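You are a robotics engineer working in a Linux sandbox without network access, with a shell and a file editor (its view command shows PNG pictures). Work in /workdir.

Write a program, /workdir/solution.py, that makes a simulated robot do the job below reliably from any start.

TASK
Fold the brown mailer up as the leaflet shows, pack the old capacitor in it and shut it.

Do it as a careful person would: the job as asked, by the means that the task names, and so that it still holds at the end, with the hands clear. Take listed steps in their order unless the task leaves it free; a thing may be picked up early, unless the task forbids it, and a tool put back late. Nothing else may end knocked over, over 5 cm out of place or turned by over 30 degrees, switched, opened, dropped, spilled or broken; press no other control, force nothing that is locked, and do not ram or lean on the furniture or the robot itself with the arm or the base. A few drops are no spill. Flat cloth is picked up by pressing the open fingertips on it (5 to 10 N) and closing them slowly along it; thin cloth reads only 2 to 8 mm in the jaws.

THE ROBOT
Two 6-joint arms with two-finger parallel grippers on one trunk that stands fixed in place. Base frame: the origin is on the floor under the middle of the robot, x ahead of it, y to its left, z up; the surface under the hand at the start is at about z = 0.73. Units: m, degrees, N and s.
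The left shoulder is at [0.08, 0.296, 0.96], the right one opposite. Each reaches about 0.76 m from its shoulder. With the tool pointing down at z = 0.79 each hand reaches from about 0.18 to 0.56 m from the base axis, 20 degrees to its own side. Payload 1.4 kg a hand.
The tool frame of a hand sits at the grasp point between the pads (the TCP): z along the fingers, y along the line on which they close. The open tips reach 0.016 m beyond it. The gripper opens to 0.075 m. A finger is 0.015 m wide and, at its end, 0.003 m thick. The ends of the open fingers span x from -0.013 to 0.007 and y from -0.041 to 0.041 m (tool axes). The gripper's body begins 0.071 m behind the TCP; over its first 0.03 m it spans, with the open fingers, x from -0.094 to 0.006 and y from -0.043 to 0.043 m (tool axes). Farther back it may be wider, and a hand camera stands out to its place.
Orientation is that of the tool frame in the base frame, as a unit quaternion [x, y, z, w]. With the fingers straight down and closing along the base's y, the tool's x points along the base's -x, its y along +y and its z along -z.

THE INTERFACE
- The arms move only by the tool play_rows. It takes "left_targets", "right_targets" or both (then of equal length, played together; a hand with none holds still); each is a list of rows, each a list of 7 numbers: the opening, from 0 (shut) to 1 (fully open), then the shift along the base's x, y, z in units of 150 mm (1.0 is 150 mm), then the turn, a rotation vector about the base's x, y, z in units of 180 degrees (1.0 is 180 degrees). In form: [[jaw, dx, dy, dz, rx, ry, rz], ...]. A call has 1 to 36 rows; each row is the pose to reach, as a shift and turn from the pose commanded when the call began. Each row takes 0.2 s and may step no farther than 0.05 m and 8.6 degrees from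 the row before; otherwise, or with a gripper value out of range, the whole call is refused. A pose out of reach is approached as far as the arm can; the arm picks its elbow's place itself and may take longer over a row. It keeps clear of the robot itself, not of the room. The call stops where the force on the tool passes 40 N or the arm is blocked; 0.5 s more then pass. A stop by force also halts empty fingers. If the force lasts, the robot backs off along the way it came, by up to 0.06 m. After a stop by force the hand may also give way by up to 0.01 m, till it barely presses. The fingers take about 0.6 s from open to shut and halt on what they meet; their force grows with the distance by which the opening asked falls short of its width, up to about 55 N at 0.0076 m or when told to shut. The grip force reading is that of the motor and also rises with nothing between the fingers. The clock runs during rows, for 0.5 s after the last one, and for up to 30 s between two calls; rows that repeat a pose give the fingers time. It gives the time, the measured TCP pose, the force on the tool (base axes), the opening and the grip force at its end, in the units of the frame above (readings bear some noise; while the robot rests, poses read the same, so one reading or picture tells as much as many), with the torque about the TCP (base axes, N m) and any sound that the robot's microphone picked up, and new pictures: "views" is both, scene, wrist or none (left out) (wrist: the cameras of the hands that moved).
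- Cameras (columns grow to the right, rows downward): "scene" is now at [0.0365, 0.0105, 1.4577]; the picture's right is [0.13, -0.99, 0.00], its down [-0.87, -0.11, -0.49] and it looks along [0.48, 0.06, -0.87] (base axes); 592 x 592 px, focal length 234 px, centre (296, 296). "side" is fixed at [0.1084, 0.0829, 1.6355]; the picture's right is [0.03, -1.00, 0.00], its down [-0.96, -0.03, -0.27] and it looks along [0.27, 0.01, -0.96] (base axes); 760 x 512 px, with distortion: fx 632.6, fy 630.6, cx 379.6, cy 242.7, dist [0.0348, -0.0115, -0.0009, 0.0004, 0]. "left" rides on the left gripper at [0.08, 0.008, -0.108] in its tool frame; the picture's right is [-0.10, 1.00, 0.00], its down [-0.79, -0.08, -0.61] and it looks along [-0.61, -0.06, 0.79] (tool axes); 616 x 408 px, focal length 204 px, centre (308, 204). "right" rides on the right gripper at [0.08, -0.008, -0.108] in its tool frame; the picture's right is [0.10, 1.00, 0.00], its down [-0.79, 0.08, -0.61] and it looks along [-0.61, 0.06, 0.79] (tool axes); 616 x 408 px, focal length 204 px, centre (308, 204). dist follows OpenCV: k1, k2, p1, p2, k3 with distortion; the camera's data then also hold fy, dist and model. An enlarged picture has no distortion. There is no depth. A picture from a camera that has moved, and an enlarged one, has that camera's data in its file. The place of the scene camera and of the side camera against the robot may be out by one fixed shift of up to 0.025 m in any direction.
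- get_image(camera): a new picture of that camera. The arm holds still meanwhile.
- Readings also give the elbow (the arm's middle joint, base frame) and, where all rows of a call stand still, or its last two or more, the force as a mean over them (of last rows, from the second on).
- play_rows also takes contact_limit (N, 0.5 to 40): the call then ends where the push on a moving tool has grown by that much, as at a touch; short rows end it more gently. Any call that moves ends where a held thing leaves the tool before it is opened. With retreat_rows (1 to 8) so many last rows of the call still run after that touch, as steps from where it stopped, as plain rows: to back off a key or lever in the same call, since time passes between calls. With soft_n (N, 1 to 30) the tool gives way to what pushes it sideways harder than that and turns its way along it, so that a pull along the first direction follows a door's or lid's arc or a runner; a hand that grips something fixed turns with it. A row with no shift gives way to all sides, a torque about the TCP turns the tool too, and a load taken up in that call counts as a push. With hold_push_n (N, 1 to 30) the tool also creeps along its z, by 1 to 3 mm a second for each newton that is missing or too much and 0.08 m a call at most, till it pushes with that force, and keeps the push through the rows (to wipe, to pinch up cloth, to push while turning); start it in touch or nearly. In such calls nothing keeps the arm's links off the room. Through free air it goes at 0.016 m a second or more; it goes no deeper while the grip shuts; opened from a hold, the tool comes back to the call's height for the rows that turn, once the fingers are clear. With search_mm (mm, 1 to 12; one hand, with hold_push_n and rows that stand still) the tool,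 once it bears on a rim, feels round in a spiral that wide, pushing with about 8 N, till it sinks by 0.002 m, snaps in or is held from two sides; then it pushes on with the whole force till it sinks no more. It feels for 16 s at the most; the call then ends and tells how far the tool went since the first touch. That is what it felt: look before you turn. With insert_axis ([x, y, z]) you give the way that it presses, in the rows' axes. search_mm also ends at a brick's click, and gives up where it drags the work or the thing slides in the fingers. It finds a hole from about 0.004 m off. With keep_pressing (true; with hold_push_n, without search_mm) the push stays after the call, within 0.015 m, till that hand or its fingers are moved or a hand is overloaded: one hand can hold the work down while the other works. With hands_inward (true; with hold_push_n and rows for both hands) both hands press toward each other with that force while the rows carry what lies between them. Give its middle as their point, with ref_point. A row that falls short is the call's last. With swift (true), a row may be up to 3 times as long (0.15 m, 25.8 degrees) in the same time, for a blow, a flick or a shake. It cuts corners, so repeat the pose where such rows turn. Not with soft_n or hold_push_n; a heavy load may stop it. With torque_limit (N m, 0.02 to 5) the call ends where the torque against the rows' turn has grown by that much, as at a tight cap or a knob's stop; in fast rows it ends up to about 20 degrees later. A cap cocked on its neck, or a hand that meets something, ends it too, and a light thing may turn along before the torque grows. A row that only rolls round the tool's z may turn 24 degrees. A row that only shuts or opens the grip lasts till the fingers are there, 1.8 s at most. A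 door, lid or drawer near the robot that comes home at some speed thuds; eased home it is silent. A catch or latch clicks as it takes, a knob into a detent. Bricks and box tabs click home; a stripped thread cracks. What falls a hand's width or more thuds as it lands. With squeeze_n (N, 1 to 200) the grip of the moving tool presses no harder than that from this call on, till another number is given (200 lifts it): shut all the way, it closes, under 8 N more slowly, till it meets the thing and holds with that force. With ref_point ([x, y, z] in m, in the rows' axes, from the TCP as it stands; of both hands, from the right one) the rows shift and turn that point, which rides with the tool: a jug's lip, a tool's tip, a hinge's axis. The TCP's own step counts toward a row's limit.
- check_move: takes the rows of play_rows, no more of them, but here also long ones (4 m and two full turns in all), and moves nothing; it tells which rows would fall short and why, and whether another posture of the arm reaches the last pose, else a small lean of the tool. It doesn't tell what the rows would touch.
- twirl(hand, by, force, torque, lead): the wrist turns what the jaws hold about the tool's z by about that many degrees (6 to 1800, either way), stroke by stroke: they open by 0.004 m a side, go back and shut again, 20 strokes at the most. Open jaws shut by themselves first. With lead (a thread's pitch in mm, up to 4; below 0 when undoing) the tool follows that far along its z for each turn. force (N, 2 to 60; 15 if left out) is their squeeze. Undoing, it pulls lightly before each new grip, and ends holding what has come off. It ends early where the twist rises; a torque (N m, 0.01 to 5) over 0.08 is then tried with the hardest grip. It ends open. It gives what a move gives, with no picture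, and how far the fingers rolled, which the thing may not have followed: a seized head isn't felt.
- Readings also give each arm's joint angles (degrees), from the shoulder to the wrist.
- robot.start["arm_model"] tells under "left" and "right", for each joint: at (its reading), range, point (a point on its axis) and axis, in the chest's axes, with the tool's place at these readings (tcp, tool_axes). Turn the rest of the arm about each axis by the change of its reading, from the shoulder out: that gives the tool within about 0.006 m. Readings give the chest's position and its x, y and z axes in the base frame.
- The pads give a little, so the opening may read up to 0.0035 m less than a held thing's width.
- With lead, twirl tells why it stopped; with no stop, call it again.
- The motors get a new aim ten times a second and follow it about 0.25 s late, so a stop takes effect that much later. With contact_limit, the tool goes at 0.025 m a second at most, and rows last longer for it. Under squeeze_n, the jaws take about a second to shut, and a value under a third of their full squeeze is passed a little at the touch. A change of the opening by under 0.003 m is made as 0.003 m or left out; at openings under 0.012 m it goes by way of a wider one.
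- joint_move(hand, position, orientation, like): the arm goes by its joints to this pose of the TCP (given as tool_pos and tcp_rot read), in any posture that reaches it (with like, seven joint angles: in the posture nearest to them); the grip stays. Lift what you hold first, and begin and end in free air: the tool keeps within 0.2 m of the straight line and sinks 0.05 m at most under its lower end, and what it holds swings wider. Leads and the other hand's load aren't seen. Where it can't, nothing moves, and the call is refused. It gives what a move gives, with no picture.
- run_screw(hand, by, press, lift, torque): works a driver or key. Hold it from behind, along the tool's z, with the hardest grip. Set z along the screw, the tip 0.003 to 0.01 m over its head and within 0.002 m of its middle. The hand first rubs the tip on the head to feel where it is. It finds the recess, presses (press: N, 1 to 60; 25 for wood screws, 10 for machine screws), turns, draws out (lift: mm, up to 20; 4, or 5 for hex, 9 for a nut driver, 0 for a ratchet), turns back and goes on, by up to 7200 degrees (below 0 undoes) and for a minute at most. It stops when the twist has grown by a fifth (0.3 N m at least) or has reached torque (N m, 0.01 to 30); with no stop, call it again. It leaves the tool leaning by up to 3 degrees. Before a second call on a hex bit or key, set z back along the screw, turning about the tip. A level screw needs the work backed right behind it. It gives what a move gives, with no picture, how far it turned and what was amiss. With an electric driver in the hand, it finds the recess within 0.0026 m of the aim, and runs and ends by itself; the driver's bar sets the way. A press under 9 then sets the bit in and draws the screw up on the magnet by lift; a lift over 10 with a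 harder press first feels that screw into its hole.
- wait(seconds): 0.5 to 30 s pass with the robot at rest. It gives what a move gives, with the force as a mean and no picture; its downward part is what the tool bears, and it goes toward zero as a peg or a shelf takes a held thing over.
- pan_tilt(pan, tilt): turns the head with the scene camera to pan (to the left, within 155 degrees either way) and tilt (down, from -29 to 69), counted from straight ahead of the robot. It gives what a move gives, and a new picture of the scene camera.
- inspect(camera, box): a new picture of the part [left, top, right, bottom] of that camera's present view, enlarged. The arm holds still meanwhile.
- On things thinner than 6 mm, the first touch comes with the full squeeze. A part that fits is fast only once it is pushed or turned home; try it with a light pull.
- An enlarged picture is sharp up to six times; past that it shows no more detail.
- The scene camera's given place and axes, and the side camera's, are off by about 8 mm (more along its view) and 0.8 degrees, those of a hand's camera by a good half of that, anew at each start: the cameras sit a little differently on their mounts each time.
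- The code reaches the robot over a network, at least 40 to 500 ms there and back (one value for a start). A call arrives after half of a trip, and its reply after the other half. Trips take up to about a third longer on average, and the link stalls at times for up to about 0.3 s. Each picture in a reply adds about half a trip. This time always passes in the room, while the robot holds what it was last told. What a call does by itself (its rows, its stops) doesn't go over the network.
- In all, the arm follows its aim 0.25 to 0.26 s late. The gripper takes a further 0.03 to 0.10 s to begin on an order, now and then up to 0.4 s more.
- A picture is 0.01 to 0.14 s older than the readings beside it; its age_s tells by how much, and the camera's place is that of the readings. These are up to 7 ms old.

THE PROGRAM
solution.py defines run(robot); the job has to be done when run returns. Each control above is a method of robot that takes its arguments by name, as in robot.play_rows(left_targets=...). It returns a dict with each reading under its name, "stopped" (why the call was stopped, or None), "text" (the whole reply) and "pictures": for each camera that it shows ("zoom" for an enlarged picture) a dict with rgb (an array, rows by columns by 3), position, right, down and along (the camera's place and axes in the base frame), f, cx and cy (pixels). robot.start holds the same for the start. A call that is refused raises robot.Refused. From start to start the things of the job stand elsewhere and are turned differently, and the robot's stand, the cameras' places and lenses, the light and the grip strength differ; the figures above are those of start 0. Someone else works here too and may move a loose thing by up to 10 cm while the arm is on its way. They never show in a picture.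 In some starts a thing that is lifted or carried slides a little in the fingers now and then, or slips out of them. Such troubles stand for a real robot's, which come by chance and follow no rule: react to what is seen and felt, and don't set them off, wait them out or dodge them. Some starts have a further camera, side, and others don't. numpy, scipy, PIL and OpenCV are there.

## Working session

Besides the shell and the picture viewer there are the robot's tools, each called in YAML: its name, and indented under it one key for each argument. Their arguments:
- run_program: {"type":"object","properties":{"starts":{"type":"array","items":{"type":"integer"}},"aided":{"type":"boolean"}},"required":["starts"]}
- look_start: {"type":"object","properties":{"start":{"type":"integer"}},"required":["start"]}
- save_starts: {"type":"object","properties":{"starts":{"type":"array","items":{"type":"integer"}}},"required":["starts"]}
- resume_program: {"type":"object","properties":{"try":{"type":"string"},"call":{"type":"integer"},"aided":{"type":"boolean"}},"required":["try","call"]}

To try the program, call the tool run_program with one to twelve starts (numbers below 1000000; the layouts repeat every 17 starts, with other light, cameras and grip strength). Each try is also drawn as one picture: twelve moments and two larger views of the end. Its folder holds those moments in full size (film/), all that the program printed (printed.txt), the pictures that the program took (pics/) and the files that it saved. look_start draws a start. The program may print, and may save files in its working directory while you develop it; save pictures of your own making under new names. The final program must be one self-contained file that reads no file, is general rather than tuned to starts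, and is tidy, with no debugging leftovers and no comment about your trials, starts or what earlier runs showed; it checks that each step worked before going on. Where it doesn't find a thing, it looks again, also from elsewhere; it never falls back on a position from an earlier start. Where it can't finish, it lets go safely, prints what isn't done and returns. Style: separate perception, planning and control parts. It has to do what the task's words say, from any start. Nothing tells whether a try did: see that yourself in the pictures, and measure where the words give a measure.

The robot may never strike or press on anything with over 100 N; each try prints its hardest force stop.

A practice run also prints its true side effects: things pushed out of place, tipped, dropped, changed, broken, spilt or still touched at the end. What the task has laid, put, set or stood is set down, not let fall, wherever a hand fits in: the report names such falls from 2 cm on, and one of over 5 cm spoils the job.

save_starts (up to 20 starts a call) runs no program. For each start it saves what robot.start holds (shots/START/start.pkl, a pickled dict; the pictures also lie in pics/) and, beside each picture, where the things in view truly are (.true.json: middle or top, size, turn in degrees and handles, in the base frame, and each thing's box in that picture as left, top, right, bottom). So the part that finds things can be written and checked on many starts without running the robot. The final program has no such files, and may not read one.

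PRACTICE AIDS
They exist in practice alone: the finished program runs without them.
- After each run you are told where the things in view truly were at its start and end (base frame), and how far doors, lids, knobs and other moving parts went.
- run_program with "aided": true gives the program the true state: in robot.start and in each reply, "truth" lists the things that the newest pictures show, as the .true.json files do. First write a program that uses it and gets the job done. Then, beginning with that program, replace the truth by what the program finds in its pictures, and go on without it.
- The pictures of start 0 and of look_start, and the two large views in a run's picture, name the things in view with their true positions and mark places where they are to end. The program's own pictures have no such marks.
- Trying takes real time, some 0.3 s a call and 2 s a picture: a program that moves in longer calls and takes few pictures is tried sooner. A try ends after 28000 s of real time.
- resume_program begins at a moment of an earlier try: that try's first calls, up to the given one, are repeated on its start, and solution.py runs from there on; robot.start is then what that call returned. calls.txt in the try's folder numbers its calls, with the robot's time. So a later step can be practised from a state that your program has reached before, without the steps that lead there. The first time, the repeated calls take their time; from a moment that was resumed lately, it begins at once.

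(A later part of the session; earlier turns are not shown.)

```bash
cd /workdir && wc -l dev/*.py && cat mk.sh
```

```text
   32 dev/acts.py
   63 dev/base.py
   96 dev/box.py
  215 dev/core.py
  102 dev/crease.py
   27 dev/curl0.py
   28 dev/curl1.py
   23 dev/dbg.py
   19 dev/e1.py
    5 dev/e2.py
   22 dev/e3.py
   19 dev/e4.py
   13 dev/e5.py
   15 dev/e6.py
   29 dev/e7.py
   18 dev/e8.py
   32 dev/e9.py
   52 dev/flat.py
   38 dev/kin.py
  108 dev/mot.py
  235 dev/ops.py
   91 dev/plan.py
   28 dev/push.py
   15 dev/setup12.py
 1325 total
#!/bin/bash
cd /workdir; for f in "$@"; do cat dev/$f.py; done > solution.py
```

```bash
cd /workdir && cat dev/core.py
```

```text
import re, time, pickle
import numpy as np, cv2
from scipy.spatial.transform import Rotation
np.set_printoptions(precision=3, suppress=True, linewidth=200)
HANDS = ('left', 'right')
X, Y, UP = np.eye(3)
DOWN = np.diag([-1., 1, -1])
OPEN = 75.
def vec(*a): return np.array(a, float)
def sind(a): return np.sin(np.radians(a))
def cosd(a): return np.cos(np.radians(a))
def norm(v): return float(np.linalg.norm(v))
def spin(a, t):
    x, y, z = a; c, s = np.cos(t), np.sin(t); C = 1 - c
    return np.array([[c+x*x*C, x*y*C-z*s, x*z*C+y*s], [x*y*C+z*s, c+y*y*C, y*z*C-x*s], [x*z*C-y*s, y*z*C+x*s, c+z*z*C]])
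def expm(v):
    t = norm(v); return np.eye(3) if t < 1e-12 else spin(np.asarray(v) / t, t)
def logm(R):
    v = vec(R[2, 1]-R[1, 2], R[0, 2]-R[2, 0], R[1, 0]-R[0, 1]) / 2; s = norm(v); c = (np.trace(R) - 1) / 2
    if s < 1e-4 and c < 0: return Rotation.from_matrix(R).as_rotvec()
    return v if s < 1e-9 else v / s * np.arctan2(s, c)
def Rx(d): return spin(X, np.radians(d))
def Ry(d): return spin(Y, np.radians(d))
def Rz(d): return spin(UP, np.radians(d))
def cross(a, b):
    return np.stack([a[..., 1]*b[..., 2]-a[..., 2]*b[..., 1], a[..., 2]*b[..., 0]-a[..., 0]*b[..., 2], a[..., 0]*b[..., 1]-a[..., 1]*b[..., 0]], -1)
def project(c, P):
    d = np.asarray(P, float) - np.asarray(c['position']) * 1000; z = d @ c['along']
    return np.stack([d @ c['right'] / z * c['f'] + c['cx'], d @ c['down'] / z * c['f'] + c['cy']], -1)
def fmt(v, n=0): return ','.join(f'{x + 0:.{n}f}'.replace('-0', '0') if abs(x) < .5 and n == 0 else f'{x:.{n}f}' for x in v)
class Failed(Exception): pass
class Chain:
    USED = [0, 1, 3, 4, 5, 6]
    def __init__(s, start, h):
        m = start['arm_model'][h]; U = s.USED
        o = vec(0, 0, round(start['chest position'][2], 3))
        s.at = np.radians(m['at'])[U]; s.lim = np.radians(m['range'])[U]
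        s.pt = (np.array(m['point'])[U] + o) * 1000; s.ax = np.array(m['axis'])[U]; s.ax /= np.linalg.norm(s.ax, axis=1)[:, None]
        s.tcp = (np.array(m['tcp']) + o) * 1000
        u, _, vt = np.linalg.svd(np.array(m['tool_axes']).T); s.R = u @ vt
    def links(s, q):
        R = np.eye(3); t = np.zeros(3); P = []; A = []
        for i in range(6):
            P.append(R @ s.pt[i] + t); A.append(R @ s.ax[i])
            Ri = spin(s.ax[i], q[i] - s.at[i]); t = t + R @ (s.pt[i] - Ri @ s.pt[i]); R = R @ Ri
        return R @ s.tcp + t, R @ s.R, np.array(P), np.array(A)
    def fk(s, q): return s.links(q)[:2]
    def fk_many(s, Q):
        R = np.eye(3); t = np.zeros((3, 1))
        for i in range(6):
            Ri = Rotation.from_rotvec((Q[:, i:i + 1] - s.at[i]) * s.ax[i]).as_matrix(); t = t + R @ (s.pt[i] - Ri @ s.pt[i])[..., None]; R = R @ Ri
        return R @ s.tcp + t[..., 0], R @ s.R
    def ik(s, p, R, q, it=40, clip=True):
        q = np.array(q, float)
        for _ in range(it):
            p1, R1, P, A = s.links(q); e = np.r_[p - p1, 200 * logm(R @ R1.T)]
            if norm(e) < 0.02: break
            J = np.vstack([cross(A, p1 - P).T, 200 * A.T])
            d = np.linalg.solve(J.T @ J + 10 * np.eye(6), J.T @ e)
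            q = q + d * min(1, 0.5 / np.abs(d).max())
            if clip: q = np.clip(q, s.lim[:, 0], s.lim[:, 1])
        return q, norm(e)
class Key:
    """p: where the tool point `at` (x, side, z) is to be; side -1/+1 is a finger's inner face, 0 the middle"""
    def __init__(s, p=None, R=None, w=None, F=None, at=None, M=None, bite=0.):
        s.p = None if p is None else np.asarray(p, float); s.R = R; s.w = w; s.F = None if F is None else np.asarray(F, float); s.at = at
        s.M = None if M is None else np.asarray(M, float); s.bite = bite
    def offset(s, at=None):
        x, side, z = at or s.at; return vec(x, side * s.w / 2, z)
    def tcp(s): return s.p - s.R @ s.offset()
    def point(s, at): return s.tcp() + s.R @ s.offset(at)
TIP = (0, 0, 16)
ZERO = np.zeros(3)
def fill(start, keys, step=25, turn=6):
    out = []; a = start
    for k in keys:
        at = k.at or a.at; p0 = a.point(at)
        b = Key(p0 if k.p is None else k.p, a.R if k.R is None else k.R, a.w if k.w is None else k.w, a.F if k.F is None else k.F, at, a.M if k.M is None else k.M, k.bite)
        v = logm(b.R @ a.R.T)
        n = int(np.ceil(max(1, norm(b.p - p0) / step, np.degrees(norm(v)) / turn, norm(b.F - a.F) / 4, abs(b.w - a.w) / (step * 2)) - 1e-6))
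        for t in np.arange(1, n + 1) / n:
            out.append(Key(p0 + (b.p - p0) * t, expm(v * t) @ a.R, a.w + (b.w - a.w) * t, a.F + (b.F - a.F) * t, at, a.M + (b.M - a.M) * t, b.bite))
        a = b
    return out
class Arm:
    KP = vec(80, 80, 80, 10, 10, 10); FLEX = np.radians([.08, .08, .08, .65, .65, .65]); BIAS = np.radians([0, -.12, 0, 0, 0, 0])
    def __init__(s, start, h):
        s.h = h; s.K = Chain(start, h); s.off = np.zeros(6); s.adrift = False; s.read(start); s.jaw = min(OPEN, s.opening); s.resync()
    def read(s, r):
        h = s.h
        s.q = s.K.ik(np.array(r[h + '_tool_pos']) * 1000, Rotation.from_quat(r[h + '_tcp_rot']).as_matrix(), np.radians(r[h + '_joint angles'])[Chain.USED], it=3, clip=False)[0]
        s.opening = r[h + '_opening'] * 1000
    def resync(s):
        s.qc = s.q.copy(); s.goal = s.q + s.off; s.slip = np.zeros(6); p, R = s.K.fk(s.goal); s.key = Key(p, R, s.jaw, ZERO, (0, 0, 0), ZERO)
    def inward(s, p):
        d = (s.K.pt[0] - p) * vec(1, 1, 0); return .7 * (d / norm(d) + UP)
    def lead(s, r):
        """how far the joints' aim lies ahead of them, told by the motors' force reading"""
        p, R, P, A = s.K.links(s.q)
        return -(cross(A, p - P) @ r[s.h + '_wrist_force'] / 1000 + A @ r[s.h + '_ft_torque']) / s.KP
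    def torque(s): return s.KP * (s.qc - s.q - s.BIAS)
    def joints(s): return s.q + s.off - s.FLEX * s.torque()
    def now(s):
        p, R = s.K.fk(s.joints()); return Key(p, R, s.opening, ZERO, (0, 0, 0), ZERO)
    def band(s, p):
        return np.radians([.3, .6 + 3e-3 * (np.hypot(*(p - s.K.pt[0])[:2]) - 330), .55, .45, .5, .5])
    def force(s, at=TIP):
        p, R, P, A = s.K.links(s.joints()); wt = 1 / (s.band(p) * s.KP)
        return np.linalg.lstsq(cross(A, s.now().point(at) - P) / 1000 * wt[:, None], s.torque() * wt, rcond=None)[0]
    def commands(s, rows):
        out = []; q = s.goal; slip = s.slip
        for k in rows:
            q1, e = s.K.ik(k.tcp(), k.R, q, clip=False)
            dq = q1 - q; slip = slip + (np.sign(dq) - slip) * np.minimum(1, abs(dq) / np.radians(0.15)); q = q1
            p, R, P, A = s.K.links(q); tau = (cross(A, k.p - P) @ k.F + (0 if k.M is None else A @ k.M)) / 1000
            qc = q - s.off + s.BIAS + s.band(p) * slip + tau * (1 / s.KP + s.FLEX)
            if e > 1 or (qc < s.K.lim[:, 0]).any() or (qc > s.K.lim[:, 1]).any(): raise Failed(f'{s.h} hand cannot reach {k.p.round()} e={e:.0f} {np.degrees(qc).round()}')
            out.append((qc, q, slip, k))
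        return out
class Frame:
    def __init__(s, t=ZERO, yaw=0.): s.t = np.asarray(t, float); s.yaw = yaw; s.R = Rz(yaw)
    def out(s, p): return s.t + np.asarray(p, float) @ s.R.T
    def into(s, p): return (np.asarray(p, float) - s.t) @ s.R
    def inverse(s): return Frame(s.into(ZERO), -s.yaw)
    def key(s, k):
        f = lambda v: None if v is None else s.R @ v
        return Key(None if k.p is None else s.out(k.p), f(k.R), k.w, f(k.F), k.at, f(k.M), k.bite)
class Bot:
    def __init__(s, robot):
        s.r = robot; s.last = dict(robot.start); s.A = {h: Arm(robot.start, h) for h in HANDS}; s.f = Frame(); s.T = {}; s.pics = {}; s.note(robot.start)
    def note(s, r):
        s.last = {**s.last, **r}; s.pics.update(r.get('pictures') or {})
        if 'left_joint angles' in r:
            for a in s.A.values(): a.read(r)
        for t in r.get('truth', []): s.T[t['name'].replace('brown mailer', '').strip()] = t
        return r
    def jm(s, h, p, R):
        a = s.A[h]; q, e = a.K.ik(np.asarray(p, float), R, a.goal); pc, Rc = a.K.fk(q - a.off)
        s.note(s.r.joint_move(hand=h, position=(pc / 1000).tolist(), orientation=Rotation.from_matrix(Rc).as_quat().tolist(), like=np.insert(np.degrees(q - a.off), 2, 0).tolist()))
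        a.adrift = False; a.qc = q - a.off; a.goal = q; a.slip = np.zeros(6); a.key = Key(p, R, a.jaw, ZERO, (0, 0, 0), ZERO)
    def send(s, C, **kw):
        n = max(map(len, C.values())); todo = [{h: v[min(i, len(v) - 1)] for h, v in C.items()} for i in range(n)]
        while todo:
            # split steps that the robot would refuse
            prev = {h: s.A[h].qc for h in C}; batch = []
            while todo and len(batch) < 36:
                row = todo[0]; big = 0
                for h in C:
                    (p0, R0), (p1, R1) = s.A[h].K.fk(prev[h]), s.A[h].K.fk(row[h][0])
                    big = max(big, norm(p1 - p0) / 48, np.degrees(norm(logm(R1 @ R0.T))) / 8.3)
                if big > 1: row = {h: (prev[h] + (row[h][0] - prev[h]) / np.ceil(big * 1.1),) + row[h][1:] for h in C}
                else: todo.pop(0)
                batch.append(row); prev = {h: row[h][0] for h in C}
            args = {}
            for h in C:
                a = s.A[h]; p0, R0 = a.K.fk(a.qc); args[h + '_targets'] = rows = []
                for row in batch:
                    p, R = a.K.fk(row[h][0]); k = row[h][3]
                    rows.append([float(np.clip((k.w - k.bite) / OPEN, 0, 1))] + np.r_[(p - p0) / 150, logm(R @ R0.T) / np.pi].tolist())
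            r = s.note(s.r.play_rows(**args, **kw))
            extra = [l for l in r['text'].split('\n') if l and not l.startswith(('stops so', 'left_', 'right_', 'chest', 'head', 'time', 'left joints', 'right joints'))]
            if 'click' in r['text']: print('  CLICK')
            if extra: print('  NOTE', [e[:70] if 'left the tool' not in e else 'lt' for e in extra])
            if globals().get('WATCH'): s.show('      .', quiet=True)
            done = len(batch)
            if r['stopped']:
                m = re.search(r'row (\d+)', r['stopped']); done = int(m.group(1)) if m else done
            for h in C:
                a = s.A[h]; a.qc, a.goal, a.slip, a.key = batch[done - 1][h]; a.jaw = a.key.w
            if r['stopped']:
                if 'left the tool' in r['stopped']:
                    r = s.note(s.r.wait(seconds=.5))
                    for h in C: a = s.A[h]; a.qc = a.q + a.lead(r); a.adrift = True
                    todo = batch[done - 1:] + todo; continue
                for h in C: s.A[h].resync()
                raise Failed(r['stopped'])
            if any('out of reach' in l or 'would meet' in l for l in extra): raise Failed('short')
        return r
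    def settle(s, h, tol=1.2, tries=2, gain=.9):
        """make up for what the arm falls short of its last key"""
        a = s.A[h]
        for _ in range(tries):
            if norm(a.now().point(a.key.at) - a.key.p) < tol: break
            step = gain * (a.goal - a.joints()); s.send({h: [(a.qc + step, a.goal, a.slip, a.key)] * 2})
    def plan(s, h, keys, step=25, turn=6): return s.A[h].commands(fill(s.A[h].key, [s.f.key(k) for k in keys], step, turn))
    def go(s, h, *keys, step=25, turn=6, **kw): return s.send({h: s.plan(h, keys, step, turn)}, **kw)
    def go2(s, plans, step=25, turn=6, **kw): return s.send({h: s.plan(h, k, step, turn) for h, k in plans.items()}, **kw)
    def tip(s, h, at=TIP): return s.f.into(s.A[h].now().point(at))
    def axes(s, h): return s.f.R.T @ s.A[h].now().R
    def ang(s, *names): return [s.T[n]['now'] if n in s.T else None for n in names]
    def true_frame(s):
        """floor pose from the truth's hinge pivots"""
        t = s.T['']; c = np.array(t['centre']) * 1000; return Frame(vec(c[0], c[1], 730), t['yaw'])
    def show(s, tag, h=None, quiet=False):
        o = tag
        if h:
            a = s.A[h]; p = s.tip(h, a.key.at); o += f' p {fmt(p)} e {fmt(p - s.f.into(a.key.p))} F {fmt(s.f.R.T @ a.force(a.key.at))}' + (f' w {a.opening:.0f}' if a.opening > .6 else '')
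        now = {n: t['now'] for n, t in sorted(s.T.items()) if 'now' in t}; was = s.__dict__.setdefault('shown', {})
        o += ' | ' + ' '.join(f"{''.join(w[0] for w in n.split())}={a:.0f}" for n, a in now.items() if abs(a - was.get(n, 0)) > 1.5)
        was.update({n: a for n, a in now.items() if abs(a - was.get(n, 0)) > 1.5})
        t = s.T['']; d = s.f.into(np.array(t['centre']) * 1000); dy = (t['yaw'] - s.f.yaw + 180) % 360 - 180
        if norm(d[:2]) > 1.5 or abs(dy) > 1.2 or t['tilt'] > 1: o += f" box {d[0]:.0f},{d[1]:.0f},{d[2]:.0f} y{dy:.0f} t{t['tilt']}"
        if not quiet or '=' in o: print(o + f" @{s.last['time_s']:.0f}")
    def look(s, size=150, c=(0, 0, 30), cam='scene'):
        pic = s.pics[cam]; u = project(pic, s.f.out(c)); w = size * pic['f'] / 750
        return s.note(s.r.inspect(camera=cam, box=[int(u[0] - w), int(u[1] - w), int(u[0] + w), int(u[1] + w)]))
def grip(head, lean=0., beta=0., flip=1):
    """jaws close along `head`; lean>0: the hand's top goes toward `head`; beta tilts it along the hinge"""
    return Rz(head) @ Ry(lean) @ Rx(beta) @ DOWN @ Rz(90 * flip)
def setup(robot, home=True):
    B = Bot(robot); B.A['left'].off = np.radians([-0.07, 0.64, -0.34, 0.25, 0.56, -0.46]); B.A['right'].off = np.radians([-0.33, -1.03, 2.23, -3.0, -0.2, 3.0])
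    for a in B.A.values(): a.resync()
    B.f = Frame([408, -46, 730], -96.2)
    if home: B.jm('left', vec(330, 200, 920), DOWN); B.jm('right', vec(330, -280, 920), DOWN)
    return B
```

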